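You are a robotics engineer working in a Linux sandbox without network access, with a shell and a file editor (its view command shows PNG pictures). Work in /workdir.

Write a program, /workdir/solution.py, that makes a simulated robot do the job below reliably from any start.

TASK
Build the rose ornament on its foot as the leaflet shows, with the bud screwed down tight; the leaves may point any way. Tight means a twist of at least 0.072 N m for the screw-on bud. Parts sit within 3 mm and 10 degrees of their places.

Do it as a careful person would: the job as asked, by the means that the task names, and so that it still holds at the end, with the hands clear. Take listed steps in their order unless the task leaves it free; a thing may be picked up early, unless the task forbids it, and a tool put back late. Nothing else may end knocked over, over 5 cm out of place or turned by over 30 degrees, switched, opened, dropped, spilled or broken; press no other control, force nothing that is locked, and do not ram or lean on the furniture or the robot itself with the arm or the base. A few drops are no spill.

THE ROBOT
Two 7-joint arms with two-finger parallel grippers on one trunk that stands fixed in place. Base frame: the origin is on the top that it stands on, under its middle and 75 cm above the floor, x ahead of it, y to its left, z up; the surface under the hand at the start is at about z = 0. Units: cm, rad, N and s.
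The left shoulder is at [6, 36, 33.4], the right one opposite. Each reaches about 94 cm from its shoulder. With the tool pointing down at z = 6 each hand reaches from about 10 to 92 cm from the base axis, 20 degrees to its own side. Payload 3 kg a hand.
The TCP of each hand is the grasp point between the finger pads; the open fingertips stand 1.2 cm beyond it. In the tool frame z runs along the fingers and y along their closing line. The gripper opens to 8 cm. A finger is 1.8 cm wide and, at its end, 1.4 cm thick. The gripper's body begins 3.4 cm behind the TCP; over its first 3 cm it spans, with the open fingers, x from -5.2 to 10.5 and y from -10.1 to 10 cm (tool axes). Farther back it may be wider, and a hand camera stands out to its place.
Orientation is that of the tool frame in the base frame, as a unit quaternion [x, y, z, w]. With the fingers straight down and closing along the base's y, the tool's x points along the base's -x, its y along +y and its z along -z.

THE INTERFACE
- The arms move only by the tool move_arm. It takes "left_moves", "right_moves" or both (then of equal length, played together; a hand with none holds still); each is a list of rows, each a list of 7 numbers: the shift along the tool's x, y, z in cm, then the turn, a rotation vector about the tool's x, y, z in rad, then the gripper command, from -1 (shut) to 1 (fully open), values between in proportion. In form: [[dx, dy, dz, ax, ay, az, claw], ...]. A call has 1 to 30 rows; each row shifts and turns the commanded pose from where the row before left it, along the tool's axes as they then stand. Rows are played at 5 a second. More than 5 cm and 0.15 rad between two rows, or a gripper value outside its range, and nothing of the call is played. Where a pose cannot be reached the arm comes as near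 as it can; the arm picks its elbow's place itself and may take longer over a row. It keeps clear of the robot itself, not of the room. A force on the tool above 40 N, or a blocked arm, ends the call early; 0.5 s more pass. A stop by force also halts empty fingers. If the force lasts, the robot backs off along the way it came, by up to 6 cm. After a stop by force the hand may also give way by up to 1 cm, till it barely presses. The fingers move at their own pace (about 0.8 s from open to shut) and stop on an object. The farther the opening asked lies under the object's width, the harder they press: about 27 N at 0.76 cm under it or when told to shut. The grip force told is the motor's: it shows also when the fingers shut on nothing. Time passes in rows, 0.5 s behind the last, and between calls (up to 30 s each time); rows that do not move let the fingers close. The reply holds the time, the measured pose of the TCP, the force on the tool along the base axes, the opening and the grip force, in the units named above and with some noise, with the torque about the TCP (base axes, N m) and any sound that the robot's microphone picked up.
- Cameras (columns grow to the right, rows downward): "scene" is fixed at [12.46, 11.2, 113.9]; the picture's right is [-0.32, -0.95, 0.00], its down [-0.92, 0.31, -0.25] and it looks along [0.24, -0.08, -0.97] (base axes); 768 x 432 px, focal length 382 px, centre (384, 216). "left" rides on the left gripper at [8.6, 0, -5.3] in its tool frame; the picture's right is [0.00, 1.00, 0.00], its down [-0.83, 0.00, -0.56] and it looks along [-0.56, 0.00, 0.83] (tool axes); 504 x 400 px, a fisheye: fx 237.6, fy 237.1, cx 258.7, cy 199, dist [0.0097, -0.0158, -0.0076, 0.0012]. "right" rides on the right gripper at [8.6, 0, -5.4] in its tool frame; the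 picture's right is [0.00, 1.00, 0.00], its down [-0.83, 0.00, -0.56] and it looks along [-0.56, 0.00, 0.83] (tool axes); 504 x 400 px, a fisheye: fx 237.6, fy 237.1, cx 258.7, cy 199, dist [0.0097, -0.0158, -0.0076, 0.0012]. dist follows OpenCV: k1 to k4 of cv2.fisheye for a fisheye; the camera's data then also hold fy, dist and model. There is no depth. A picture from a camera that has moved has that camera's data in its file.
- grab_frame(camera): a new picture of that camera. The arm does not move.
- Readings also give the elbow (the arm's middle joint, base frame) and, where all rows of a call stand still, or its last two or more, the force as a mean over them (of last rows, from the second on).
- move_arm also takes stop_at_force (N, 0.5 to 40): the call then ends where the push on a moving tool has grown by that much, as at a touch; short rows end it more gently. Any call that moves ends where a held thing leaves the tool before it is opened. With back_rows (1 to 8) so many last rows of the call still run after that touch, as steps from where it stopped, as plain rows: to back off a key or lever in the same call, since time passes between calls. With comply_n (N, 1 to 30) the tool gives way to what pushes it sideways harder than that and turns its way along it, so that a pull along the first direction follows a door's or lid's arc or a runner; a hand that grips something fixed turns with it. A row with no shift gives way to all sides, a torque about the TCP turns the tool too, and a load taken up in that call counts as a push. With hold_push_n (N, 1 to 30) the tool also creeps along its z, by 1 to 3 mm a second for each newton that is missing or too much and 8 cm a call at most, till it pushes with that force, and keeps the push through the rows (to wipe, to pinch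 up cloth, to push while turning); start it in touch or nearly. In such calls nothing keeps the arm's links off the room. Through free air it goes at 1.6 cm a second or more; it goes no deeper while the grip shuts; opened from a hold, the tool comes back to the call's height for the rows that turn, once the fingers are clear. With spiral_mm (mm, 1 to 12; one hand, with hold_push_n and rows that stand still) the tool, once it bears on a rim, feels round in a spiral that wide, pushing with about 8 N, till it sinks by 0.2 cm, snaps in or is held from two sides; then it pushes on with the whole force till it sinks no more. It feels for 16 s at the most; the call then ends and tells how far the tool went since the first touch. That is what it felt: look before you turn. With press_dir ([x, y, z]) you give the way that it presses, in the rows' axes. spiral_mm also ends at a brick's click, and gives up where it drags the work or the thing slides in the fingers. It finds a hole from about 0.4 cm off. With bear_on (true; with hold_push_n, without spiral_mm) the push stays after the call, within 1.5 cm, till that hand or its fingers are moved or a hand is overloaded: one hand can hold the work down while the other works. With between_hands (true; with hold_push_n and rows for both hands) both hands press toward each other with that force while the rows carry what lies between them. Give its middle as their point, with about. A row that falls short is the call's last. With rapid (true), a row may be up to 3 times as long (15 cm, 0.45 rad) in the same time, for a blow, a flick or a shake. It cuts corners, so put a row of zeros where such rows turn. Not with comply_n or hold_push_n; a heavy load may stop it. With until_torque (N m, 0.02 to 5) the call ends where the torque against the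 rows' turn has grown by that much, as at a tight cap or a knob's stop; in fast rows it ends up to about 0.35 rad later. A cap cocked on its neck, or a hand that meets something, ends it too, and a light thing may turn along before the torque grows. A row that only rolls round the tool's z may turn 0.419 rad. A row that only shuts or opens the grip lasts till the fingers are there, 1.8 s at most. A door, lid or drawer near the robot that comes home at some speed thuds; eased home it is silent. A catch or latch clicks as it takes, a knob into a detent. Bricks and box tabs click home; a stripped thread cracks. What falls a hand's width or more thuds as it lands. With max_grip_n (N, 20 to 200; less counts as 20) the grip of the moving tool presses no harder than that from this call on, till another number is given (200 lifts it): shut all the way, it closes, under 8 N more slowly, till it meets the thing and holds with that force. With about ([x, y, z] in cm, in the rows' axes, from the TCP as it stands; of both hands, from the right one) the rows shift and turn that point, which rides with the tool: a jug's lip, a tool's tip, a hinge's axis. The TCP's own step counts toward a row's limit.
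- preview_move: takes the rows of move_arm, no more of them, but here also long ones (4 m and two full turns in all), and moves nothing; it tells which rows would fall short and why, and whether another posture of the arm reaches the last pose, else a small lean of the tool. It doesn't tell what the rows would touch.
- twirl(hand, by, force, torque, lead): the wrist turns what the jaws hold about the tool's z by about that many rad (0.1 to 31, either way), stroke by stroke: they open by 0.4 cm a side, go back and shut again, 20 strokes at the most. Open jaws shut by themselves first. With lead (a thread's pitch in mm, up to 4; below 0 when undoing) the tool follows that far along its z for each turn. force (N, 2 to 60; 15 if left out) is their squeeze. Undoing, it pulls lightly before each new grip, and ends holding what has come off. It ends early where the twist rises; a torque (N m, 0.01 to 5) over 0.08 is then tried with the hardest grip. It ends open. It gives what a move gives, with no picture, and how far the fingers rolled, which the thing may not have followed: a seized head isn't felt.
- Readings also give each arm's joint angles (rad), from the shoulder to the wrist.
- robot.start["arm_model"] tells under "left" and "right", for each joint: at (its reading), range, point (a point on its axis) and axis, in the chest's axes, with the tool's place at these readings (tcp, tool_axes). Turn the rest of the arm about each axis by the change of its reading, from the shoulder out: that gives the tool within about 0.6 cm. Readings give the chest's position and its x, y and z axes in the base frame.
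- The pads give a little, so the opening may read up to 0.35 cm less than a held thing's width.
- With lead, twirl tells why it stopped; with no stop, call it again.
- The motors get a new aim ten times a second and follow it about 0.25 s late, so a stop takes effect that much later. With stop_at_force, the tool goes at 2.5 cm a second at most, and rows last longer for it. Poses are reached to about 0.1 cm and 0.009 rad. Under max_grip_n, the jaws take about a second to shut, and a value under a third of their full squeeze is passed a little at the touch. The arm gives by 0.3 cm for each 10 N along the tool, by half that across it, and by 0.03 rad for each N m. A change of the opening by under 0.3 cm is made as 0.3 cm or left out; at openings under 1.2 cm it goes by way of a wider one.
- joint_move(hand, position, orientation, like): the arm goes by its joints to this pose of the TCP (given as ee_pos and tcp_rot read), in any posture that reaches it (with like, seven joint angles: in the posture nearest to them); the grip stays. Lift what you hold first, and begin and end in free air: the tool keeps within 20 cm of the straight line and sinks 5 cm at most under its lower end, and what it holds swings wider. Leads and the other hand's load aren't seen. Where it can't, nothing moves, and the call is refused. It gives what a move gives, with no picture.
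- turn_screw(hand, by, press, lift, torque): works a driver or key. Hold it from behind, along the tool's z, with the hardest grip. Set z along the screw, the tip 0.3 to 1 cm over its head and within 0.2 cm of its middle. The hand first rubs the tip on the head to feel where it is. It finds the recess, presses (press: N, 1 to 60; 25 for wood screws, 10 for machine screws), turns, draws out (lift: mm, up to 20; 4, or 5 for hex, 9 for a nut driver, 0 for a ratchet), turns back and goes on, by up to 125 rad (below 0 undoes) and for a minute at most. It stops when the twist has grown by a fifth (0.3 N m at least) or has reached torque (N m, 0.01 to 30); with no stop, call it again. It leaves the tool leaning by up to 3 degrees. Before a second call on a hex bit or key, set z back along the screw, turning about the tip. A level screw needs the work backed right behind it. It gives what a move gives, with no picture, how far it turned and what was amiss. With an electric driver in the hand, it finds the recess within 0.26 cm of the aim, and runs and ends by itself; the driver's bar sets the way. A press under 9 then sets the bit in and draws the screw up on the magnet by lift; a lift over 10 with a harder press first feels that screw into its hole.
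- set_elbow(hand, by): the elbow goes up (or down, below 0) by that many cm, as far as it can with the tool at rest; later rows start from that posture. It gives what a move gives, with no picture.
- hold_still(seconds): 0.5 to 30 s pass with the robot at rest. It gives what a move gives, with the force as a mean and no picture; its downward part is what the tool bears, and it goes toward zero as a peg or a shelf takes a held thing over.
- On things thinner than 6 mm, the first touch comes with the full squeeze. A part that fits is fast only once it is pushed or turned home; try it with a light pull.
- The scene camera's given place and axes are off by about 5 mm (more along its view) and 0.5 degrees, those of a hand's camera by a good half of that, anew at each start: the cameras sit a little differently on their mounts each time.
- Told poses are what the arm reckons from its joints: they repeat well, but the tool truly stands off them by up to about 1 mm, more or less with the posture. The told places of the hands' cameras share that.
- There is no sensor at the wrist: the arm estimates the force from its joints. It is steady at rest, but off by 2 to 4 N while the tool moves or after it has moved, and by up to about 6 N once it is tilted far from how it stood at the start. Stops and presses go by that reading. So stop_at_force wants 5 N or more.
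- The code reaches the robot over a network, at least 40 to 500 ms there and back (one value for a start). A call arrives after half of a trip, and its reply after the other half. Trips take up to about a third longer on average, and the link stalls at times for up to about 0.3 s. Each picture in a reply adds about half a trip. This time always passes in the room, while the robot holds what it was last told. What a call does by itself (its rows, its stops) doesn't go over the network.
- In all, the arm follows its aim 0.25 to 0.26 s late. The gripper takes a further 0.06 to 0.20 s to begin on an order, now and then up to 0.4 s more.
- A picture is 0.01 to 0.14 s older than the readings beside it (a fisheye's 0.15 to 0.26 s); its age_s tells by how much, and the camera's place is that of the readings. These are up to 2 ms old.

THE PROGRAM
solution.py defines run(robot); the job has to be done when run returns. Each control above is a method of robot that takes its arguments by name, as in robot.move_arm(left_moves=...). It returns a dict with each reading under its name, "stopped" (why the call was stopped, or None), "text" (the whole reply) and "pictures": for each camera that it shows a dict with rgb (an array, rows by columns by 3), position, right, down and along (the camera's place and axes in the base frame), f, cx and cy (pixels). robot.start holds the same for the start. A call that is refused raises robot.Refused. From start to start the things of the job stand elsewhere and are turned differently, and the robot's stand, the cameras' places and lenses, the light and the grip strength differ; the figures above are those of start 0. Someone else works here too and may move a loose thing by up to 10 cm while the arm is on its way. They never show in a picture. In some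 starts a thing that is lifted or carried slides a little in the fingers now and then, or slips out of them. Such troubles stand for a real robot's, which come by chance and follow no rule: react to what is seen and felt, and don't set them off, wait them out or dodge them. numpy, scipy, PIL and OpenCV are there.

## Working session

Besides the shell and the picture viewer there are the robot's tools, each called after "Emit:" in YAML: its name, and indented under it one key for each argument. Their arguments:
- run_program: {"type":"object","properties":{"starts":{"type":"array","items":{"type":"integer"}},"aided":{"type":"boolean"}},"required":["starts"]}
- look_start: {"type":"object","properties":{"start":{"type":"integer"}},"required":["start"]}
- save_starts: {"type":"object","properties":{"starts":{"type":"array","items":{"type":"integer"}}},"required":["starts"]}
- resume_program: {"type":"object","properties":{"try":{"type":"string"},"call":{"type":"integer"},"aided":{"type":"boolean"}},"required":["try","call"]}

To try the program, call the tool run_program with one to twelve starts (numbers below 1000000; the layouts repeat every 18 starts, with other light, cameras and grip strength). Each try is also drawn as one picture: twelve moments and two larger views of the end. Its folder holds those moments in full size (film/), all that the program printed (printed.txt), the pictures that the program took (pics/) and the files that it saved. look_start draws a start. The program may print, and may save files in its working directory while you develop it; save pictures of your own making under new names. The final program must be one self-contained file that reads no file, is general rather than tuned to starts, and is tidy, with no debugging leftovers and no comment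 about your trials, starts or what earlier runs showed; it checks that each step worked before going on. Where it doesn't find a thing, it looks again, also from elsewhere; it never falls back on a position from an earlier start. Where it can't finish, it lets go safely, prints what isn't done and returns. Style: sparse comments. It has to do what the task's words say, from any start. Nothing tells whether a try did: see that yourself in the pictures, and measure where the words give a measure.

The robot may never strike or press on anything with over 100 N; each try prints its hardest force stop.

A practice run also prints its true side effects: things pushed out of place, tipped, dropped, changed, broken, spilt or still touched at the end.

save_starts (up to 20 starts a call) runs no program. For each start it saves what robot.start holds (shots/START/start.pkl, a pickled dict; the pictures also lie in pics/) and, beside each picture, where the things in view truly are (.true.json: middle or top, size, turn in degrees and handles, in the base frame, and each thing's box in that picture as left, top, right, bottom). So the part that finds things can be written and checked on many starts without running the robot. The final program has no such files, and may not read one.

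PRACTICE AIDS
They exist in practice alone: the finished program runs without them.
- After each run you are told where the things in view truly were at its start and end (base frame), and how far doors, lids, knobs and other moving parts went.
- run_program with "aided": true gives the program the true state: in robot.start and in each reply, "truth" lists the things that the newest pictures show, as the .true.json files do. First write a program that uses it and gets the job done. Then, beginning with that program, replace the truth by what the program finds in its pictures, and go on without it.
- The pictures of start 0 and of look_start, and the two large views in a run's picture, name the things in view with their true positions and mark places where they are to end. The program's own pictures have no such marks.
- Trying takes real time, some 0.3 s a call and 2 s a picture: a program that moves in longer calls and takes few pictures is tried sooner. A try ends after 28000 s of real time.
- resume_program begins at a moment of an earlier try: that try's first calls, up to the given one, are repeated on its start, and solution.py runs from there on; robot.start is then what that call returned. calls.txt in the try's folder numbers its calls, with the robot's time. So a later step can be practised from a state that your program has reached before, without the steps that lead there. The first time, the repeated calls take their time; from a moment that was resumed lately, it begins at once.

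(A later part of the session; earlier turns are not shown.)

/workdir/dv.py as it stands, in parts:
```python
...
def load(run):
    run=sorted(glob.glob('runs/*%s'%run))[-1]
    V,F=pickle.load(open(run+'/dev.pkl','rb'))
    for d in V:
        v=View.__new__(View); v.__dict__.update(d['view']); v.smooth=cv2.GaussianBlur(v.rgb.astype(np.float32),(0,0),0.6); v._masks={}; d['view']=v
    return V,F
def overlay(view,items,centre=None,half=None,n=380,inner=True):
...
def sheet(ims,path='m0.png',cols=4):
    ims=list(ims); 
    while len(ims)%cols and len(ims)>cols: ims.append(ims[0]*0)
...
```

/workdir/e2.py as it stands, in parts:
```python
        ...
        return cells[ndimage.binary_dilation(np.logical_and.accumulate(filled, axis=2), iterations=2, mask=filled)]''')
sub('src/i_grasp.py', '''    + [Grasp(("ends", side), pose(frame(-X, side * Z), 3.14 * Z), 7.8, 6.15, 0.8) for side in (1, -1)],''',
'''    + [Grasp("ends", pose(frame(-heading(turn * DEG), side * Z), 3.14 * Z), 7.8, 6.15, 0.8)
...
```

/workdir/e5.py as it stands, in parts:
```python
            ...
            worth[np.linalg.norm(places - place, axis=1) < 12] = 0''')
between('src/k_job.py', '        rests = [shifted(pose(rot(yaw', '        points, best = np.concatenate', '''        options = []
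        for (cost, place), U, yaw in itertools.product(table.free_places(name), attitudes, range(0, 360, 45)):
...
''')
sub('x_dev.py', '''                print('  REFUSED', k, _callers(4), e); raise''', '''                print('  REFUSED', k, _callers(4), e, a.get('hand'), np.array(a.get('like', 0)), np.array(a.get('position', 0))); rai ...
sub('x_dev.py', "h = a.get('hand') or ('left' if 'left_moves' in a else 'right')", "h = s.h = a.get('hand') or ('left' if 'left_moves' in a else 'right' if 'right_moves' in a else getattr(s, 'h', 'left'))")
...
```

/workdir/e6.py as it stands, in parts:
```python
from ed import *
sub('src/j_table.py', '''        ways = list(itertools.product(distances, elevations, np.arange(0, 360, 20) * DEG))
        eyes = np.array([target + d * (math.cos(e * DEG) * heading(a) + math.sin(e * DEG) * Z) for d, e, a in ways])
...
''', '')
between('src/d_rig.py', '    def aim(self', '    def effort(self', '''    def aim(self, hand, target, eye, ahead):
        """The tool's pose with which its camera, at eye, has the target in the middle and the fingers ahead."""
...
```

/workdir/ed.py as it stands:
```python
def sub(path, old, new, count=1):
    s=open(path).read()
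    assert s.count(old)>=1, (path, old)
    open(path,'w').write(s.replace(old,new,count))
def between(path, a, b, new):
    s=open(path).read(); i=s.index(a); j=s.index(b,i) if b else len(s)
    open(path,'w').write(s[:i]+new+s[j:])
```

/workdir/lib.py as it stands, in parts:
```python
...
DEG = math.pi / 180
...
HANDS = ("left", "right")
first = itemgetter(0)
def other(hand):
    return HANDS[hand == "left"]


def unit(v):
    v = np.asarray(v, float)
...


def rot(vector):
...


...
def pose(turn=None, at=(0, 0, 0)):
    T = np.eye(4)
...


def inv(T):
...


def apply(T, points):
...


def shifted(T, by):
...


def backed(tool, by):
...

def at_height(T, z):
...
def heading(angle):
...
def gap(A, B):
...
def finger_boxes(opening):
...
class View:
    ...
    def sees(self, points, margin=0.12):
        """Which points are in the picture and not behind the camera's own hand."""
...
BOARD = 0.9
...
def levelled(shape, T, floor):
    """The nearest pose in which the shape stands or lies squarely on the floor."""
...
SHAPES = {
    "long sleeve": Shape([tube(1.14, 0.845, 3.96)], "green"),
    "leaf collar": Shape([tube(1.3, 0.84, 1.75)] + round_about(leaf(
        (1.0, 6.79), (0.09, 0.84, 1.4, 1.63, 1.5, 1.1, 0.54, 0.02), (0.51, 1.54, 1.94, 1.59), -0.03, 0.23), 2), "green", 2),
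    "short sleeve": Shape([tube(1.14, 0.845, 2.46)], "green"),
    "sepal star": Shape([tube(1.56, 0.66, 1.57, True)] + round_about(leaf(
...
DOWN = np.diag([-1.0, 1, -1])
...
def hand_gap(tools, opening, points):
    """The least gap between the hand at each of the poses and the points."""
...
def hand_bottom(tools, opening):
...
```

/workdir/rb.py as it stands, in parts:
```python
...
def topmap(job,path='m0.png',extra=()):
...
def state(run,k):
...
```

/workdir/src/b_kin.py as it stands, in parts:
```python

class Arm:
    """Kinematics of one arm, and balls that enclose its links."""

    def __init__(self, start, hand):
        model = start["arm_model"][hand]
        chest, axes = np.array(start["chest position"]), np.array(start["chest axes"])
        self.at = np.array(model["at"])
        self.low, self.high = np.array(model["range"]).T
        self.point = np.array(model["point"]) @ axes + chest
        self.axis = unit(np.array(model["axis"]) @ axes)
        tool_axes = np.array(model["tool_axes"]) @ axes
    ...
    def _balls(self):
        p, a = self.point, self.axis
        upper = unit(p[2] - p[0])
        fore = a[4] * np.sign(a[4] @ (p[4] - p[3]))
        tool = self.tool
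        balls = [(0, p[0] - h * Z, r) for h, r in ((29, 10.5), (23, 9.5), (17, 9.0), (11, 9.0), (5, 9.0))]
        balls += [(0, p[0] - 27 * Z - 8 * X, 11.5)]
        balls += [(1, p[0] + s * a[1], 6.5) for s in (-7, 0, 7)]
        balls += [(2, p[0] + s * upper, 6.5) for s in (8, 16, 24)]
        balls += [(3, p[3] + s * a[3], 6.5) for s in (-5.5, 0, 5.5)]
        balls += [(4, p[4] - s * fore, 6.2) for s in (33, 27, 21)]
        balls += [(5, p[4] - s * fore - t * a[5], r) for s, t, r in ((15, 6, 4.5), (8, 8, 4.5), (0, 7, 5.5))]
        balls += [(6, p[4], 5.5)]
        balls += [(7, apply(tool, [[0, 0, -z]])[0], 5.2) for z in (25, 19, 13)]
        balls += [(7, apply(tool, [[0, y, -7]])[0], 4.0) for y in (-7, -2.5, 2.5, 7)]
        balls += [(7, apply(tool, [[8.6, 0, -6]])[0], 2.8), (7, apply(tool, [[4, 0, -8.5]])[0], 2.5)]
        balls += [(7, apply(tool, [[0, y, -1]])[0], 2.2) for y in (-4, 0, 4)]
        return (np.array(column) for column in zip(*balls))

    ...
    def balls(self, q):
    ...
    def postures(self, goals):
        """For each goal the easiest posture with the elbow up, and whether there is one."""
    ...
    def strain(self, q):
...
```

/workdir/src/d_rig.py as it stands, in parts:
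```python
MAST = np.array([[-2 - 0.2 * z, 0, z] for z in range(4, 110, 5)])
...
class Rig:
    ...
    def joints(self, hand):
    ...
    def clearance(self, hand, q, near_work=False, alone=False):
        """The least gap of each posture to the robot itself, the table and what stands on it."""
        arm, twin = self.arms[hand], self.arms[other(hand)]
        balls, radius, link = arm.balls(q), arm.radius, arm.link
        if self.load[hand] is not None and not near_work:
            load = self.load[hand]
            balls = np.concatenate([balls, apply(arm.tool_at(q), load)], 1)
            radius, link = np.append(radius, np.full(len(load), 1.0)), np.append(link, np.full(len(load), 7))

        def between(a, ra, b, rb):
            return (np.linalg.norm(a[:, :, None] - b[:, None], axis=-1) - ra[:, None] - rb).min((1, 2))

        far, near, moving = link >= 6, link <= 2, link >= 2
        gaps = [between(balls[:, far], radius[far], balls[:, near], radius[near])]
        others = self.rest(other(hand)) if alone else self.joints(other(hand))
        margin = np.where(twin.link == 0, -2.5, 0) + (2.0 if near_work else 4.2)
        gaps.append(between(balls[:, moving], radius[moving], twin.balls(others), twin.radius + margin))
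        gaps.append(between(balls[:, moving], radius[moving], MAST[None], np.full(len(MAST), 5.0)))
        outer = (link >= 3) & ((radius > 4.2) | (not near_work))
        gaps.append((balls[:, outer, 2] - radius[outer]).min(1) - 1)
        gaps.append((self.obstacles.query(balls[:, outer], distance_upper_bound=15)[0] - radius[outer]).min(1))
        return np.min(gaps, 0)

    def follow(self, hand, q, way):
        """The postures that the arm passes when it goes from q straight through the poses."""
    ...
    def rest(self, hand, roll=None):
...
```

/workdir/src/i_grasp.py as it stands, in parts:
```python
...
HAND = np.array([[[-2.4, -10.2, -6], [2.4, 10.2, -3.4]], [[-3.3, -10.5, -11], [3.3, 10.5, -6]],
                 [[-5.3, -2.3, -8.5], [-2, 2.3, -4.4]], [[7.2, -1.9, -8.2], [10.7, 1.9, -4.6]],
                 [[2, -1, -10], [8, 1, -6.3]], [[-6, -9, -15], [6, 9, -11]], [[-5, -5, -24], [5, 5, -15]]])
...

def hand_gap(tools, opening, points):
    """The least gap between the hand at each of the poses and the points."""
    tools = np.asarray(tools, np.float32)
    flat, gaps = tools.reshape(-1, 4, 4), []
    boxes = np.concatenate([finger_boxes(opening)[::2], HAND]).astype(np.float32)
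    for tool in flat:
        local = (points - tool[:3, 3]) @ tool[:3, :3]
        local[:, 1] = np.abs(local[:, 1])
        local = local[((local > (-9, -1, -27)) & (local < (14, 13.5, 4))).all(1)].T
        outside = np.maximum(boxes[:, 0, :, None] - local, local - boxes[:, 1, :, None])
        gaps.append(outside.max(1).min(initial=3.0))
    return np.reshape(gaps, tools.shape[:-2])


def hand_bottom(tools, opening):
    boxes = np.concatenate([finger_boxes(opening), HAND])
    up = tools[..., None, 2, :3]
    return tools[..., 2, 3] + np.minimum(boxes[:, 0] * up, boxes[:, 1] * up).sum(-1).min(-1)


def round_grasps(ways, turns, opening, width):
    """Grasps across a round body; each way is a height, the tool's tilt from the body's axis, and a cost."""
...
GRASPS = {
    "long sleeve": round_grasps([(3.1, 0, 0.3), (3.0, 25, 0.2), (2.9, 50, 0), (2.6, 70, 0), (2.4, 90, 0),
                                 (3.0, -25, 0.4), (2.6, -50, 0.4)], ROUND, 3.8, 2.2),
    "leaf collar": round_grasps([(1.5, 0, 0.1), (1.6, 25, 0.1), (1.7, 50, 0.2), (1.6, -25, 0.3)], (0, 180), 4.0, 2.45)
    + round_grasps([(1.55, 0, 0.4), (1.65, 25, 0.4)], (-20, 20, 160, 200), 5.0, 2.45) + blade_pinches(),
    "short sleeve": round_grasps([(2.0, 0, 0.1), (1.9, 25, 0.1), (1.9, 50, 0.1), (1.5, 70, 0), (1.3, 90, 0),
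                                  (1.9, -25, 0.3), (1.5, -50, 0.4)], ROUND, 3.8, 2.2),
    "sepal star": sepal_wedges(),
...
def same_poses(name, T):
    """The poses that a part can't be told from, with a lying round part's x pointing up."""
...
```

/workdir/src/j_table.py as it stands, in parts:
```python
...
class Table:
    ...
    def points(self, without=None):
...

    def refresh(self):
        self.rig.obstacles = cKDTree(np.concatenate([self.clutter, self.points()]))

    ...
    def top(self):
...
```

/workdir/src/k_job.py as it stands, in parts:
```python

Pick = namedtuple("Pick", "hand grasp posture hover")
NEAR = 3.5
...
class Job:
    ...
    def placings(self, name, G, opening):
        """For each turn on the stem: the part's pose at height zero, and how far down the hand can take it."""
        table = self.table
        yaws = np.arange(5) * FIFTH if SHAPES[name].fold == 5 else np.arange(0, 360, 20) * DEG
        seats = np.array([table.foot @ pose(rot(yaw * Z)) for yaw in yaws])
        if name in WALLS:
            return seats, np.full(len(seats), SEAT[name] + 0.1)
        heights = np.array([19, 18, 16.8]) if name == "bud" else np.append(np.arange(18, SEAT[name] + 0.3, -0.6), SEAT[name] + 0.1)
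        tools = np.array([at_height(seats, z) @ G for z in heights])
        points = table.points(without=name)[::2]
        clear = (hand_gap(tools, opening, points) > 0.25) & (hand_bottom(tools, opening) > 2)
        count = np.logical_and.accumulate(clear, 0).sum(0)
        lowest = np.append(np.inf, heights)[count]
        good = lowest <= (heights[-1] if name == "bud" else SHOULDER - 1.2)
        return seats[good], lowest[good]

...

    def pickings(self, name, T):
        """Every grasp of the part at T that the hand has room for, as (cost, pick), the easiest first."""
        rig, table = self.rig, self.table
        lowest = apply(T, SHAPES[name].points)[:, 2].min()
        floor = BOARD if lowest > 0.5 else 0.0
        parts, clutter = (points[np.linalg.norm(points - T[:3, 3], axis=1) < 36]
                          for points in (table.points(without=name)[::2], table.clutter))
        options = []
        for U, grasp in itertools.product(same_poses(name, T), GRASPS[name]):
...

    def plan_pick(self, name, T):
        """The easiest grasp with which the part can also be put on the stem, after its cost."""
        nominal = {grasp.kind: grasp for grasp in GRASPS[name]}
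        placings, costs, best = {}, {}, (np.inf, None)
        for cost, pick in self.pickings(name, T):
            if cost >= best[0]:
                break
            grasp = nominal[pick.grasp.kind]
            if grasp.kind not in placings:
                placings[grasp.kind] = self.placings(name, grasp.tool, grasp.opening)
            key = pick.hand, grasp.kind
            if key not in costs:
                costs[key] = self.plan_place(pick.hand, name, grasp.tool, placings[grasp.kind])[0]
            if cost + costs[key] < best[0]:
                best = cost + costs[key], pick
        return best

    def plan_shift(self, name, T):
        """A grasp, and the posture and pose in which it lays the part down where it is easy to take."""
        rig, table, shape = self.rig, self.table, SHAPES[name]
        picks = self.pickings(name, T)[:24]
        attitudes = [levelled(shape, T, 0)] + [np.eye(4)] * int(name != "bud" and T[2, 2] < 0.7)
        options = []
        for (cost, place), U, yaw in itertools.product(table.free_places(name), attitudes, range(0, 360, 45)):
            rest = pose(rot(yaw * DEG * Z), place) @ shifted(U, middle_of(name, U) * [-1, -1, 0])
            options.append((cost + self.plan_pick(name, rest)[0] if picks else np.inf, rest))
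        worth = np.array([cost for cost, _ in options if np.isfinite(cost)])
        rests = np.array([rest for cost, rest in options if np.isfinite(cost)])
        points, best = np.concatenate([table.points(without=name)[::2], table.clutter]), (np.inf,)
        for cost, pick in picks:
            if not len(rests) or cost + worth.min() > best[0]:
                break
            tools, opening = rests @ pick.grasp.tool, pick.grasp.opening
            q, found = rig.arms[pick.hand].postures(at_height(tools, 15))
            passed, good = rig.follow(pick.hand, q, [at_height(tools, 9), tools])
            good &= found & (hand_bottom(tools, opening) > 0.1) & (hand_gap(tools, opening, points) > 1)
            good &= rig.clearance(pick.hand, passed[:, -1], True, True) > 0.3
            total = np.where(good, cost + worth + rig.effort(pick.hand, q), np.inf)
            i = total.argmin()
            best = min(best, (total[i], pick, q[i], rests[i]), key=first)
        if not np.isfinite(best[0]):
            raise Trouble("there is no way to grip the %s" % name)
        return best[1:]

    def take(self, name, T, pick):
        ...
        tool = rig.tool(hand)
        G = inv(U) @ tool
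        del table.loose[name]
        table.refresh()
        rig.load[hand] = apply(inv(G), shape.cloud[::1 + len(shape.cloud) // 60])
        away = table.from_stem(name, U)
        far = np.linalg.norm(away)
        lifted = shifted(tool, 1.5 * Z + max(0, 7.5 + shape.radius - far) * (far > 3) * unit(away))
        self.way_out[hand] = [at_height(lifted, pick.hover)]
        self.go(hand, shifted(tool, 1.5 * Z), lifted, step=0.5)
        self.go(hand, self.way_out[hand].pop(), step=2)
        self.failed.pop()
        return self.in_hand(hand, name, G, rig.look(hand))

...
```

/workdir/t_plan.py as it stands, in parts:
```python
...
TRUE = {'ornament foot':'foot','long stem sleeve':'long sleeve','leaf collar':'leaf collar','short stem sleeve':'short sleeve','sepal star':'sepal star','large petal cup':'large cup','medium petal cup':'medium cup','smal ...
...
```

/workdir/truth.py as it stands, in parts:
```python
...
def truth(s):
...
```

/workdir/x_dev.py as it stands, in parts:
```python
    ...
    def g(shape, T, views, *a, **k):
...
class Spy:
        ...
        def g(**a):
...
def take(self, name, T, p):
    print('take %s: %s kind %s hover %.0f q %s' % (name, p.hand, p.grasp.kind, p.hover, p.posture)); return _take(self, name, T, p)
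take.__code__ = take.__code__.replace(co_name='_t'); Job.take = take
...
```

View /workdir/m0.png

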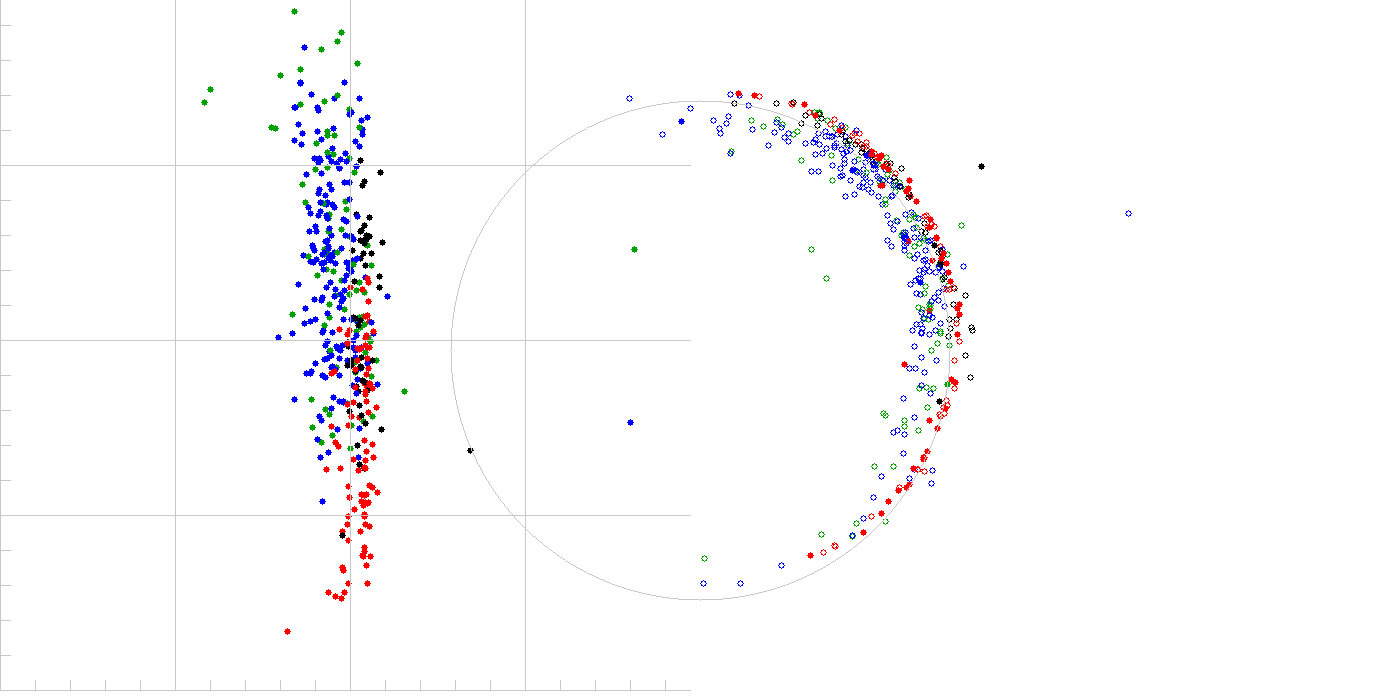

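```bash
cd /workdir && python3 - <<'E'
from rb import *
from truth import truth
for s in range(18):
    T=truth(s); out=[]
    from t_plan import TRUE
    for n,t in T.items():
        if n in TRUE:
            c=np.array(t['centre']); r=min(np.hypot(c[0]-6,c[1]-y) for y in (36,-36))
            if r<22: out.append('%s %s r%.1f az%.0f yaw%.0f tilt%.0f'%(TRUE[n],c[:2],r,math.degrees(math.atan2(c[1]-36*np.sign(c[1]),c[0]-6)),t['yaw'],t['tilt']))
    print(s,out)
for n,t in truth(1).items(): print(n,t['centre'],t.get('size'),t.get('yaw'),t.get('foot_top_z'))
job=state('026_start55',2); topmap(job,'m0.png',[np.array([6,-36,0])+10.4*heading(a) for a in np.arange(0,6.28,0.3)])
E
```

```text
0 ['long sleeve [20.  24.7] r18.0 az-39 yaw-90 tilt0']
1 ['long sleeve [19.1 26.2] r16.4 az-37 yaw-174 tilt0', 'leaf collar [ 21.  -31.9] r15.6 az15 yaw-81 tilt0', 'short sleeve [ 18.9 -43.3] r14.8 az-30 yaw-10 tilt0']
2 ['long sleeve [23.8 32.7] r18.1 az-11 yaw138 tilt0', 'short sleeve [ 25.1 -29.6] r20.1 az19 yaw-90 tilt0']
3 ['large cup [25.5 39.5] r19.8 az10 yaw7 tilt0', 'bud [ 19.  -27.6] r15.5 az33 yaw-14 tilt89']
4 ['long sleeve [24.  40.9] r18.7 az15 yaw23 tilt0']
5 ['long sleeve [18.1 38.9] r12.4 az13 yaw-67 tilt0', 'leaf collar [ 18.  -22.2] r18.3 az49 yaw8 tilt0', 'short sleeve [ 21.4 -33.1] r15.7 az11 yaw31 tilt0']
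6 ['long sleeve [23.5 25.3] r20.5 az-31 yaw69 tilt0', 'leaf collar [ 20.9 -27.9] r17.0 az29 yaw111 tilt0', 'large cup [22.5 42. ] r17.6 az20 yaw-46 tilt0']
7 ['long sleeve [19.1 36.6] r13.1 az3 yaw30 tilt0', 'medium cup [ 24.1 -37.9] r18.2 az-6 yaw-17 tilt0', 'small cup [21.4 28.3] r17.2 az-27 yaw150 tilt0']
8 ['long sleeve [22.9 38. ] r17.0 az7 yaw131 tilt0', 'short sleeve [ 20.  -25.7] r17.4 az36 yaw38 tilt0', 'sepal star [20.7 20.7] r21.2 az-46 yaw-99 tilt0']
9 ['long sleeve [19.8 23. ] r19.0 az-43 yaw-85 tilt0', 'bud [ 23.5 -27.6] r19.4 az26 yaw15 tilt89']
10 ['large cup [25.2 37.3] r19.2 az4 yaw-84 tilt0', 'bud [ 23.9 -42.4] r19.0 az-20 yaw13 tilt87']
11 ['short sleeve [ 18.9 -28.5] r14.9 az30 yaw-136 tilt0']
12 ['sepal star [18.  17.8] r21.8 az-57 yaw-146 tilt0', 'bud [ 22.  -37.5] r16.1 az-5 yaw50 tilt89']
13 ['leaf collar [ 20.9 -26.7] r17.6 az32 yaw0 tilt0', 'short sleeve [ 22.6 -42.9] r18.0 az-23 yaw-35 tilt0']
14 ['long sleeve [21.  26.1] r18.0 az-33 yaw-91 tilt0', 'large cup [22.4 36.3] r16.4 az1 yaw-92 tilt0', 'medium cup [ 25.7 -32.9] r19.9 az9 yaw-160 tilt0']
15 ['leaf collar [ 19.6 -22.8] r19.0 az44 yaw-86 tilt0', 'short sleeve [ 23.8 -40.6] r18.4 az-14 yaw17 tilt0', 'sepal star [21.4 23.3] r20.0 az-40 yaw173 tilt0', 'large cup [25.1 38. ] r19.2 az6 yaw-133 tilt0']
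16 ['long sleeve [19.7 22.1] r19.5 az-45 yaw-93 tilt0']
17 ['long sleeve [18.7 39.2] r13.1 az14 yaw140 tilt0', 'leaf collar [ 22.2 -22.3] r21.2 az40 yaw-95 tilt0', 'bud [ 23.9 -37.3] r17.9 az-4 yaw179 tilt89']
ornament foot [23.7, -1.8, 8.7] [11.2, 11.2, 17.5] -3.0 [0.0, 17.5]
long stem sleeve [19.1, 26.2, 2.9] [2.3, 2.2, 4.0] -174.0 [0.9, 4.9]
leaf collar [21.0, -31.9, 1.9] [13.6, 3.2, 2.0] -81.0 [0.9, 2.9]
short stem sleeve [18.9, -43.3, 2.2] [2.3, 2.2, 2.5] -10.0 [0.9, 3.4]
sepal star [21.1, 13.6, 1.7] [7.6, 7.3, 1.6] -59.0 [0.9, 2.5]
large petal cup [30.9, 34.0, 3.2] [11.6, 11.7, 4.6] -125.0 [0.9, 5.5]
medium petal cup [35.5, -36.1, 3.1] [8.6, 8.7, 4.4] 170.0 [0.9, 5.3]
small petal cup [33.4, 12.5, 2.9] [5.8, 5.9, 4.1] 130.0 [0.9, 5.0]
screw-on bud [27.3, -16.6, 2.5] [3.2, 3.2, 6.2] -75.0 [0.2, 4.8]
glue nozzle [48.0, -34.5, 16.9] None None None
glue bottle collar [48.0, -34.5, 15.0] [2.9, 2.8, 1.6] -128.0 [14.2, 15.8]
thirty second key [20.7, -55.9, 9.9] None None None
nail lamp [24.9, -56.4, 5.0] [21.0, 19.7, 9.9] -90.0 [0.0, 9.9]
sixty second key [20.7, -58.9, 9.9] None None None
bird house ornament [50.9, -60.7, 13.8] [15.3, 5.0, 27.6] -144.0 [0.0, 27.7]
oval sign [50.0, -59.5, 9.1] [8.6, 0.3, 6.5] -144.0 [5.8, 12.3]
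```

View /workdir/m0.png

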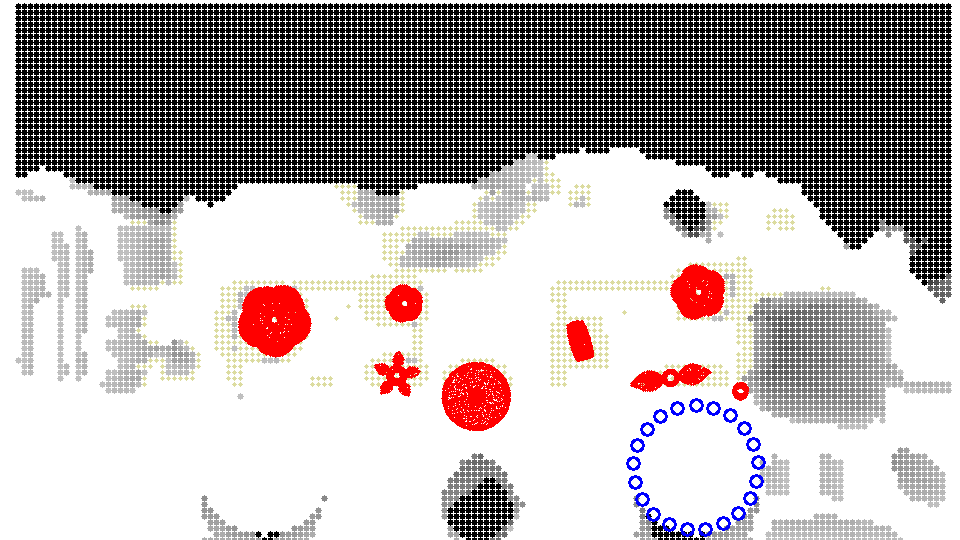

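```bash
cd /workdir && python3 - <<'E'
from rb import *
V,F=load('026_start55')
c=np.array([20,-47,4.])
cand=[(np.linalg.norm(d['view'].eye-c),i) for i,d in enumerate(V) if d['view'].sees(c[None])[0]]
seen=[];ims=[]
for d,i in sorted(cand):
    e=V[i]['view'].eye
    if all(np.linalg.norm(e-s)>7 for s in seen):
        seen.append(e); ims.append(overlay(V[i]['view'],[],c,14,n=440)); print(i,e)
    if len(ims)==6: break
sheet(ims,cols=3)
E
```

```text
49 [ 25.85 -27.22  18.41]
61 [ 18.89 -23.4   23.01]
17 [ 37.75 -43.7   39.96]
88 [ 29.51 -50.36  43.96]
18 [ 27.99 -59.71  44.  ]
65 [ 37.32 -52.45  44.01]
```

View /workdir/m0.png

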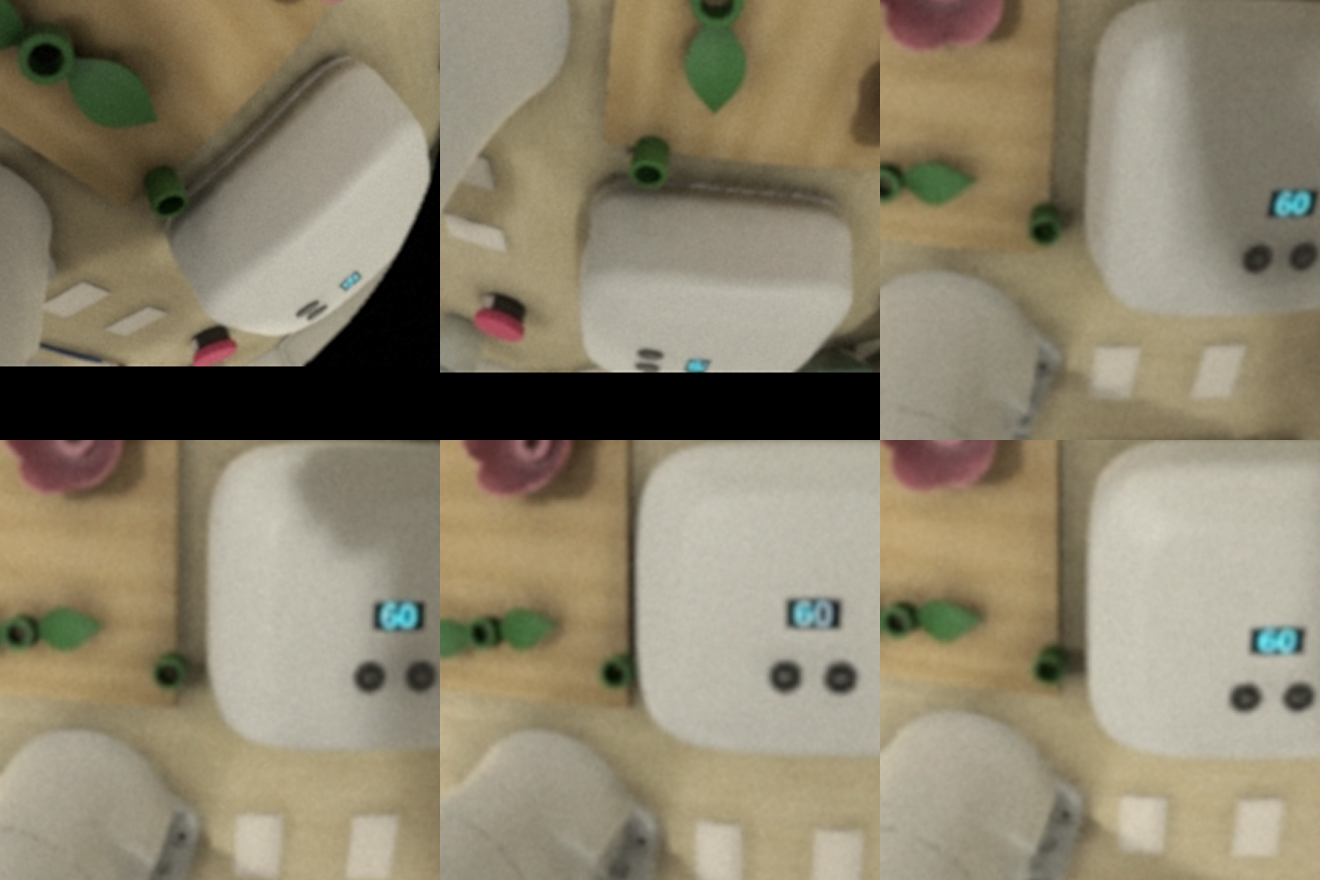

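```bash
cd /workdir && cat > t17.py <<'E'
from t_plan import *
# lamp: rounded box
u,v=np.meshgrid(np.linspace(0,2*np.pi,160),np.linspace(0,np.pi/2,30))
sp=lambda x,e: np.sign(x)*np.abs(x)**e
def lamp(ev):
    return np.stack([24.9+9.85*sp(np.cos(u),0.38)*sp(np.cos(v),ev),-56.4+10.5*sp(np.sin(u),0.38)*sp(np.cos(v),ev),9.9*sp(np.sin(v),ev)],-1).reshape(-1,3)
L=lamp(0.55); L=L[L[:,1]>-56]; L=L[np.unique(np.round(L/0.4),axis=0,return_index=True)[1]]
a,z=np.meshgrid(np.arange(-2,1.5,0.05),np.arange(0,25,0.8))
C=np.stack([6+10.0*np.cos(a),-36+10.0*np.sin(a),z],-1).reshape(-1,3)
s=np.array([18.9,-43.3,0.9]); R=[]
rng=np.random.default_rng(0)
N=60000
turn=rng.uniform(0,360,N); tilt=rng.uniform(-70,70,N); roll=rng.uniform(-30,30,N); op=rng.choice([3.2,5.5,8],N); oy=rng.choice([-1,1],N)*(op/2-1.14-0.3)*(op>3.3); ox=rng.uniform(-.4,.4,N); 
T=np.array([pose(rot(turn[i]*DEG*Z)@rot(roll[i]*DEG*X)@DOWN@rot(tilt[i]*DEG*Y),s+2.0*Z)@pose(None,(ox[i],oy[i],-0.4)) for i in range(N)])
fl=np.array([hand_bottom(T[i],op[i]) for i in range(N)])-0.9
k=np.flatnonzero(fl>0.1)
for i in k:
    b=hand_gap(T[i],op[i],C)-0.2
    if b<-0.5: continue
    l=hand_gap(T[i],op[i],L)
    R.append((min(b,l),float(b),float(l),fl[i],turn[i],tilt[i],roll[i],op[i],oy[i],ox[i]))
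R.sort(reverse=True); print(len(k),len(R)); print(np.array(R[:25]))
print(np.array([r for r in R if abs(r[6])<5][:8])); print(np.array([r for r in R if r[7]<4][:8]))
E
time python3 t17.py
```

```text
18384 2443
[[ -0.37  -0.09  -0.37   0.44 128.14 -11.84  11.87   3.2    0.    -0.07]
 [ -0.39   0.46  -0.39   0.26 132.06 -15.42  16.13   3.2   -0.    -0.31]
 [ -0.4   -0.3   -0.4    0.21 126.56 -10.54  16.75   3.2    0.    -0.01]
 [ -0.49   0.04  -0.49   0.76 132.72 -12.54   6.67   3.2    0.    -0.39]
 [ -0.5   -0.34  -0.5    0.94 116.71 -14.7   -0.77   8.    -2.56   0.07]
 [ -0.51   0.04  -0.51   0.83 126.35 -14.42   1.93   8.    -2.56  -0.39]
 [ -0.53   0.33  -0.53   0.22 134.43 -12.04  15.67   3.2   -0.     0.13]
 [ -0.54   0.93  -0.54   0.15 125.4  -22.48  17.7    3.2    0.    -0.31]
 [ -0.61   0.26  -0.61   0.22 129.6  -12.65  16.02   5.5    1.31   0.19]
 [ -0.64  -0.26  -0.64   0.33 157.57  -4.28  15.52   3.2   -0.     0.33]
 [ -0.65  -0.42  -0.65   0.1  117.67 -11.86  19.37   3.2   -0.    -0.14]
 [ -0.69   0.24  -0.69   0.66 132.86 -14.62   7.62   3.2    0.    -0.23]
 [ -0.7    0.55  -0.7    0.21 145.64 -15.05  16.84   5.5    1.31  -0.05]
 [ -0.7    0.38  -0.7    0.26 141.95 -12.69  15.94   5.5    1.31   0.04]
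 [ -0.74  -0.24  -0.74   0.74 142.94  -9.2    7.77   8.     2.56  -0.33]
 [ -0.76   0.31  -0.76   0.53 132.18 -13.15   8.5    3.2    0.     0.19]
 [ -0.76  -0.18  -0.76   0.43 102.52 -20.27   2.76   8.    -2.56   0.35]
 [ -0.77  -0.49  -0.77   0.19 172.5  -11.46  17.53   3.2    0.    -0.15]
 [ -0.77  -0.39  -0.77   0.37 161.25  -4.89  14.67   3.2   -0.     0.19]
 [ -0.78  -0.33  -0.78   0.64 125.18  -9.27   2.64   8.    -2.56   0.39]
 [ -0.78  -0.42  -0.78   0.7  123.75 -11.15  -6.58   8.    -2.56   0.1 ]
 [ -0.79   0.6   -0.79   0.36 135.16 -18.76  12.88   3.2   -0.    -0.2 ]
 [ -0.8    0.66  -0.8    0.1  131.51 -18.43  16.48   5.5    1.31   0.25]
 [ -0.81  -0.19  -0.81   0.24 164.45 -11.99  16.71   3.2   -0.    -0.21]
 [ -0.82   0.44  -0.82   0.61 133.47 -18.31   8.82   3.2    0.    -0.34]]
[[ -0.5   -0.34  -0.5    0.94 116.71 -14.7   -0.77   8.    -2.56   0.07]
 [ -0.51   0.04  -0.51   0.83 126.35 -14.42   1.93   8.    -2.56  -0.39]
 [ -0.76  -0.18  -0.76   0.43 102.52 -20.27   2.76   8.    -2.56   0.35]
 [ -0.78  -0.33  -0.78   0.64 125.18  -9.27   2.64   8.    -2.56   0.39]
 [ -0.88   0.12  -0.88   0.84 113.23 -22.89  -4.41   5.5   -1.31  -0.37]
 [ -0.9   -0.17  -0.9    0.95 138.92  -8.62   2.45   8.     2.56  -0.01]
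 [ -0.9   -0.04  -0.9    0.22 102.44 -22.05   4.09   8.    -2.56   0.36]
 [ -0.92  -0.32  -0.92   0.63 103.42 -25.17   3.73   5.5   -1.31  -0.21]]
[[ -0.37  -0.09  -0.37   0.44 128.14 -11.84  11.87   3.2    0.    -0.07]
 [ -0.39   0.46  -0.39   0.26 132.06 -15.42  16.13   3.2   -0.    -0.31]
 [ -0.4   -0.3   -0.4    0.21 126.56 -10.54  16.75   3.2    0.    -0.01]
 [ -0.49   0.04  -0.49   0.76 132.72 -12.54   6.67   3.2    0.    -0.39]
 [ -0.53   0.33  -0.53   0.22 134.43 -12.04  15.67   3.2   -0.     0.13]
 [ -0.54   0.93  -0.54   0.15 125.4  -22.48  17.7    3.2    0.    -0.31]
 [ -0.64  -0.26  -0.64   0.33 157.57  -4.28  15.52   3.2   -0.     0.33]
 [ -0.65  -0.42  -0.65   0.1  117.67 -11.86  19.37   3.2   -0.    -0.14]]
real	0m24.120s
user	0m23.728s
sys	0m0.070s
```

```bash
cd /workdir && python3 - <<'E'
from ed import *
s=open('t17.py').read()
s=s[:s.index('N=60000')]+'''
N=40000
for depth,oyv,hand_c in ((0.6,2.6,0),(0.6,0,0),(0,4.7,0)):
  turn=rng.uniform(0,360,N); tilt=rng.uniform(-50,50,N); roll=rng.uniform(-20,20,N); op=8 if oyv else 3; oy=rng.choice([-1,1],N)*oyv; ox=rng.uniform(-.3,.3,N)
  T=np.array([pose(rot(turn[i]*DEG*Z)@rot(roll[i]*DEG*X)@DOWN@rot(tilt[i]*DEG*Y),s+(2.46-depth)*Z)@pose(None,(ox[i],oy[i],-1.2)) for i in range(N)])
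  fl=hand_bottom(T,op)-0.9; R=[]
  for i in np.flatnonzero(fl>0.1):
    b=hand_gap(T[i],op,C)-0.2
    if b<-0.5: continue
    l=hand_gap(T[i],op,L)
    R.append((min(b,l),float(b),float(l),fl[i],turn[i],tilt[i],roll[i],oy[i],ox[i]))
  R.sort(reverse=True); print(depth,oyv); print(np.array(R[:6])); print(np.array([r for r in R if abs(r[6])<2][:4]))
'''
open('t17.py','w').write(s)
E
time python3 t17.py
```

```text
0.6 2.6
[[ -0.37  -0.35  -0.37   0.62 113.75 -12.61   7.85  -2.6   -0.26]
 [ -0.4    0.11  -0.4    0.59 111.72 -15.84   7.12  -2.6    0.11]
 [ -0.42  -0.08  -0.42   0.76 112.37 -15.82   6.42  -2.6   -0.15]
 [ -0.43  -0.05  -0.43   0.18 303.55  15.7  -10.54   2.6    0.12]
 [ -0.44   0.85  -0.44   0.48 192.69 -31.42  18.98   2.6    0.02]
 [ -0.44  -0.15  -0.44   0.14 147.07  -6.98  11.84  -2.6   -0.29]]
[[ -0.51   0.13  -0.51   1.6  115.09 -19.27  -1.05  -2.6   -0.27]
 [ -0.71   0.03  -0.71   1.49 112.96 -18.68  -1.32  -2.6    0.05]
 [ -0.72   0.76  -0.72   1.51 121.69 -17.99  -1.65  -2.6   -0.04]
 [ -0.77  -0.05  -0.77   1.62 112.14 -18.68  -0.88  -2.6   -0.3 ]]
0.6 0
[[ -0.13   0.14  -0.13   0.68 166.11 -11.74  19.44   0.     0.14]
 [ -0.15  -0.15  -0.03   0.75 163.94  -9.39  19.5    0.    -0.11]
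 [ -0.19  -0.02  -0.19   0.48 195.2  -25.68  18.63   0.     0.16]
 [ -0.22   0.21  -0.22   0.66 120.67 -12.83  19.56   0.     0.11]
 [ -0.23  -0.23  -0.23   0.61 180.35 -16.27  19.52   0.     0.08]
 [ -0.24   0.21  -0.24   0.77 120.91 -13.28  17.14   0.     0.09]]
[[ -0.69  -0.17  -0.69   1.66 131.01 -11.48  -1.39   0.    -0.26]
 [ -0.71  -0.03  -0.71   1.59 127.51 -10.82   1.53   0.     0.13]
 [ -0.78   0.29  -0.78   1.62 126.68 -12.74   0.41   0.     0.11]
 [ -0.8   -0.15  -0.8    1.64 128.44 -10.98   1.29   0.    -0.11]]
0 4.7
[[  0.42   0.46   0.42   0.4  297.65  11.19 -10.76   4.7    0.03]
 [  0.31   0.52   0.31   0.23 293.41  10.98 -11.95   4.7    0.21]
 [  0.25   0.36   0.25   0.8  294.07  12.28  -8.39   4.7    0.06]
 [  0.25   0.5    0.25   0.16 308.12  11.14 -12.13   4.7    0.  ]
 [  0.25   0.67   0.25   0.24 296.59  10.65 -11.41   4.7   -0.26]
 [  0.15   0.28   0.15   0.49 308.7    8.55 -10.21   4.7   -0.26]]
[[  0.09   0.2    0.09   1.92 297.89  15.11  -1.98   4.7    0.17]
 [ -0.05   0.27  -0.05   2.26 295.53  16.65   0.25   4.7    0.21]
 [ -0.12   0.09  -0.12   2.15 302.48  12.3   -0.58   4.7   -0.09]
 [ -0.25   0.55  -0.25   2.15 301.52  16.35  -0.54   4.7    0.14]]
real	1m40.196s
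user	1m39.742s
sys	0m0.136s
```

```bash
cd /workdir && python3 - <<'E'
from ed import *
sub('src/b_kin.py','''        balls = [(0, p[0] - h * Z, r) for h, r in ((29, 10.5), (23, 9.5), (17, 9.0), (11, 9.0), (5, 9.0))]
''','''        balls = [(0, p[0] - h * Z, PEDESTAL) for h in (30, 25, 20, 15, 10)]
''')
sub('src/b_kin.py','''

class Arm:''','''

# The robot keeps its hands this far from the axis on which an arm stands.
PEDESTAL = 10.4


class Arm:''')
between('src/d_rig.py','        far, near, moving = link >= 6','        gaps.append(between(balls[:, moving], radius[moving], MAST','''        far, near, moving = link >= 6, link <= 2, link >= 2
        others = twin.balls(self.rest(other(hand)) if alone else self.joints(other(hand)))
        base, links, wrist = (-1.5, 1.5, 0) if near_work else (0.5, 4.2, 3)
        gaps = [between(balls[:, far], radius[far], balls[:, near], (radius + base * (link == 0))[near])]
        gaps.append(between(balls[:, moving], (radius + wrist * (link == 6))[moving],
                            others, twin.radius + np.where(twin.link == 0, base, links)))
''')
between('src/i_grasp.py','def hand_gap(','def hand_bottom','''def hand_gaps(tool, opening, points):
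    """The gaps between the hand and those of the points that are near it."""
    boxes = np.concatenate([finger_boxes(opening)[::2], HAND]).astype(np.float32)
    local = ((points - tool[:3, 3]) @ tool[:3, :3]).astype(np.float32)
    local[:, 1] = np.abs(local[:, 1])
    local = local[((local > (-9, -1, -27)) & (local < (14, 13.5, 4))).all(1)].T
    return np.maximum(boxes[:, 0, :, None] - local, local - boxes[:, 1, :, None]).max(1).min(0)


def hand_gap(tools, opening, points):
    """The least gap between the hand at each of the poses and the points."""
    return np.reshape([hand_gaps(tool, opening, points).min(initial=3) for tool in tools.reshape(-1, 4, 4)], tools.shape[:-2])


def crowding(tools, opening, solids, clutter):
    """What speaks against the hand passing the poses. Clutter is seen too large, so its rim may be entered."""
    room = hand_gap(tools, opening, solids).min()
    if room < 0.2:
        return np.inf
    inside = max(np.maximum(0, 0.5 - hand_gaps(tool, opening, clutter)).sum() for tool in tools)
    return max(0, 1.5 - room) ** 2 + 0.1 * max(0, 3 - room) ** 2 + (math.sqrt(inside) if inside < 100 else np.inf)


''')
sub('src/j_table.py','''    def refresh(self):''','''    def solids(self, without):
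        """Points on the other parts, and on the bounds within which the robot lets no hand come."""
        bound = (PEDESTAL - 0.1) * np.array([heading(a) for a in np.arange(-1.6, 1.6, 0.08)]) + np.arange(1, 24)[:, None, None] * Z
        bounds = [bound.reshape(-1, 3) + arm.shoulder * [1, 1, 0] for arm in self.rig.arms.values()]
        return np.concatenate([self.points(without)[::2], *bounds])

    def refresh(self):''')
sub('src/k_job.py','''        points = table.points(without=name)[::2]
        clear = (hand_gap(tools, opening, points) > 0.25)''','''        clear = (hand_gap(tools, opening, table.solids(name)) > 0.25)''')
sub('src/k_job.py','np.concatenate([table.points(without=name)[::2], table.clutter]), (np.inf,)','np.concatenate([table.solids(name), table.clutter]), (np.inf,)')
between('src/k_job.py','    def pickings(','    def plan_pick(','''    def grasps(self, name, T, around):
        """The grasps of the part at T that the hand has room for, each after its cost."""
        floor = BOARD * (apply(T, SHAPES[name].points)[:, 2].min() > 0.5)
        for U, grasp in itertools.product(same_poses(name, T), GRASPS[name]):
            tool = U @ grasp.tool
            back = max(0, floor + 0.3 - hand_bottom(tool, grasp.opening)) / max(-tool[2, 2], 0.01)
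            if tool[2, 2] > -0.5 or back > (0.75 if grasp.width > 1 else 0.3):
                continue
            tool = backed(tool, back)
            cost = grasp.cost + 0.5 * back + crowding(backed(tool[None].repeat(3, 0), (0, NEAR / 2, NEAR)), grasp.opening, *around)
            cost += abs(tool[2, 1]) * (grasp.width > 1) * (abs(T[2, 2]) < 0.7)
            cost += sum(2 for F in self.failed if np.all(np.less(gap(F, tool), (1.5, 0.3))))
            if np.isfinite(cost):
                yield cost, grasp._replace(tool=inv(T) @ tool)

    def lifts(self, T):
        """The ways up from a part, as shifts: straight, higher than the ornament, or away from an arm's base."""
        up, high = (max(2, z - T[2, 3]) * Z for z in (11, self.table.top() + 4))
        if T[2, 3] > 6:
            return [high]
        away = min((T[:3, 3] - arm.shoulder for arm in self.rig.arms.values()), key=np.linalg.norm) * [1, 1, 0]
        asides = [9 * rot(turn * Z) @ unit(away) for turn in (0, 0.9, -0.9) if np.linalg.norm(away) < 28]
        return [up, high] + [up + aside for aside in asides]

    def pickings(self, name, T):
        """The good ways to take the part at T, as (cost, pick), the easiest first."""
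        rig, table = self.rig, self.table
        around = [points[np.linalg.norm(points - T[:3, 3], axis=1) < 40] for points in (table.solids(name), table.clutter)]
        options = list(self.grasps(name, T, around))
        if not options:
            return []
        tools = np.array([T @ grasp.tool for _, grasp in options])
        near, picks = backed(tools, NEAR), {}
        for lift, hand in itertools.product(self.lifts(T), HANDS):
            arm, hover = rig.arms[hand], shifted(near, lift)
            q, found = arm.postures(hover)
            passed, good = rig.follow(hand, q, [(hover + near) / 2, near, tools, shifted(tools, 1.5 * Z), shifted(tools, lift)])
            room = np.minimum(*(rig.clearance(hand, passed[:, k], True, True) for k in (0, 2)))
            effort = rig.effort(hand, q) + arm.strain(passed[:, 2]) + 0.04 * np.linalg.norm(lift)
            for i in np.flatnonzero(found & good & (room > 0.3) & np.isfinite(effort)):
                (cost, grasp), known = options[i], picks.get((hand, i), (np.inf,))
                if cost + effort[i] < known[0]:
                    way = np.array([shifted(P, share * lift) for P in (tools[i], near[i]) for share in (0.3, 0.65, 1)])
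                    cost += effort[i] + 0.5 * crowding(way, grasp.opening, *around)
                    picks[hand, i] = min(known, (cost, Pick(hand, grasp, q[i], lift)), key=first)
        picks = sorted(picks.values(), key=first)
        return [pick for pick in picks if pick[0] < picks[0][0] + 4]

''')
sub('src/k_job.py','"hand grasp posture hover"','"hand grasp posture lift"')
sub('src/k_job.py','self.way_out[hand] = [at_height(lifted, pick.hover)]','self.way_out[hand] = [shifted(lifted, pick.lift)]')
sub('src/i_grasp.py','''[(3.1, 0, 0.3), (3.0, 25, 0.2), (2.9, 50, 0), (2.6, 70, 0), (2.4, 90, 0),
                                 (3.0, -25, 0.4), (2.6, -50, 0.4)]''','''[(3.1, 0, 0.3), (3.0, 25, 0.2), (2.9, 50, 0), (2.6, 70, 0), (2.4, 90, 0),
                                 (3.0, -25, 0.4), (2.6, -50, 0.4), (3.5, 12, 0.6), (3.5, -12, 0.6)]''')
sub('src/i_grasp.py','''(1.9, -25, 0.3), (1.5, -50, 0.4)]''','''(1.9, -25, 0.3), (1.5, -50, 0.4), (2.5, 12, 0.6), (2.5, -12, 0.6)]''')
sub('src/i_grasp.py','''round_grasps([(1.55, 0, 0.4), (1.65, 25, 0.4)], (-20, 20, 160, 200), 5.0, 2.45)''','''round_grasps([(1.55, 0, 0.4), (1.65, 25, 0.4), (1.75, 45, 0.6), (1.65, -25, 0.6), (1.75, -45, 0.8)],
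                   (-20, 20, 160, 200), 4.2, 2.45)''')
sub('x_dev.py',"hover %.0f q %s' % (name, p.hand, p.grasp.kind, p.hover, p.posture)","lift %s q %s' % (name, p.hand, p.grasp.kind, p.lift, p.posture)")
E
./mk.sh; cat > t14.py <<'E'
from rb import *
import time
cases=[('026_start55',2,['leaf collar','short sleeve']),('026_start59',2,['long sleeve','short sleeve','leaf collar']),('026_start61',5,['medium cup'])]
for run,k,names in cases:
    job=state(run,k); rig=job.rig
    for h in HANDS: rig.reading[h+'_joint angles']=list(rig.rest(h,0))
    for n in names:
        if n not in job.table.loose: continue
        T=job.table.loose[n][0][1]; t0=time.time()
        if n=='short sleeve': T=levelled(SHAPES[n],T,0.9)
        around=[job.table.solids(n),job.table.clutter]
        print(run,n,T[:3,3],'grasps',[(round(c,1),g.kind) for c,g in sorted(job.grasps(n,T,around),key=first)[:6]])
        P=job.pickings(n,T)
        print('   ',len(P),'%.1fs'%(time.time()-t0),[(round(c,1),p.hand,p.grasp.kind,p.lift.round(0).tolist()) for c,p in P[:4]])
E
python3 t14.py
```

```text
026_start55 leaf collar [ 21.02 -31.78   0.9 ] grasps []
    0 0.2s []
026_start55 short sleeve [ 18.82 -43.44   0.9 ] grasps []
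    0 0.9s []
026_start59 long sleeve [18.05 38.89  0.9 ] grasps []
    0 0.7s []
026_start59 short sleeve [ 21.22 -32.96   0.9 ] grasps [(np.float64(0.7), (1.9, -25)), (np.float64(1.8), (2.5, -12)), (np.float64(2.4), (2.5, -12))]
    0 1.2s []
026_start59 leaf collar [ 17.83 -22.1    0.9 ] grasps [(np.float64(0.5), (1.6, 25)), (np.float64(0.6), (1.6, -25)), (np.float64(0.7), (1.75, 45)), (np.float64(0.7), (1.65, -25)), (np.float64(2.3), (1.55, 0)), (np.float64(2.6), (1.65, 25))]
    11 0.8s [(np.float64(1.3), 'right', (1.75, 45), [0.0, 0.0, 10.0]), (np.float64(1.4), 'left', (1.6, 25), [9.0, -0.0, 10.0]), (np.float64(1.5), 'left', (1.6, -25), [9.0, -0.0, 10.0]), (np.float64(1.6), 'left', (1.65, -25), [9.0, -0.0, 10.0])]
026_start61 medium cup [ 23.99 -37.77   0.9 ] grasps [(np.float64(0.1), (1, 0)), (np.float64(0.1), (-1, 0)), (np.float64(1.1), (-1, -18)), (np.float64(1.3), (1, -18)), (np.float64(1.3), (-1, 18)), (np.float64(2.7), (1, -18))]
    4 1.1s [(np.float64(1.0), 'left', (1, 0), [6.0, 6.0, 10.0]), (np.float64(1.3), 'left', (-1, 0), [0.0, 0.0, 10.0]), (np.float64(2.2), 'left', (1, -18), [6.0, 6.0, 10.0]), (np.float64(2.9), 'left', (-1, 18), [6.0, 6.0, 10.0])]
```

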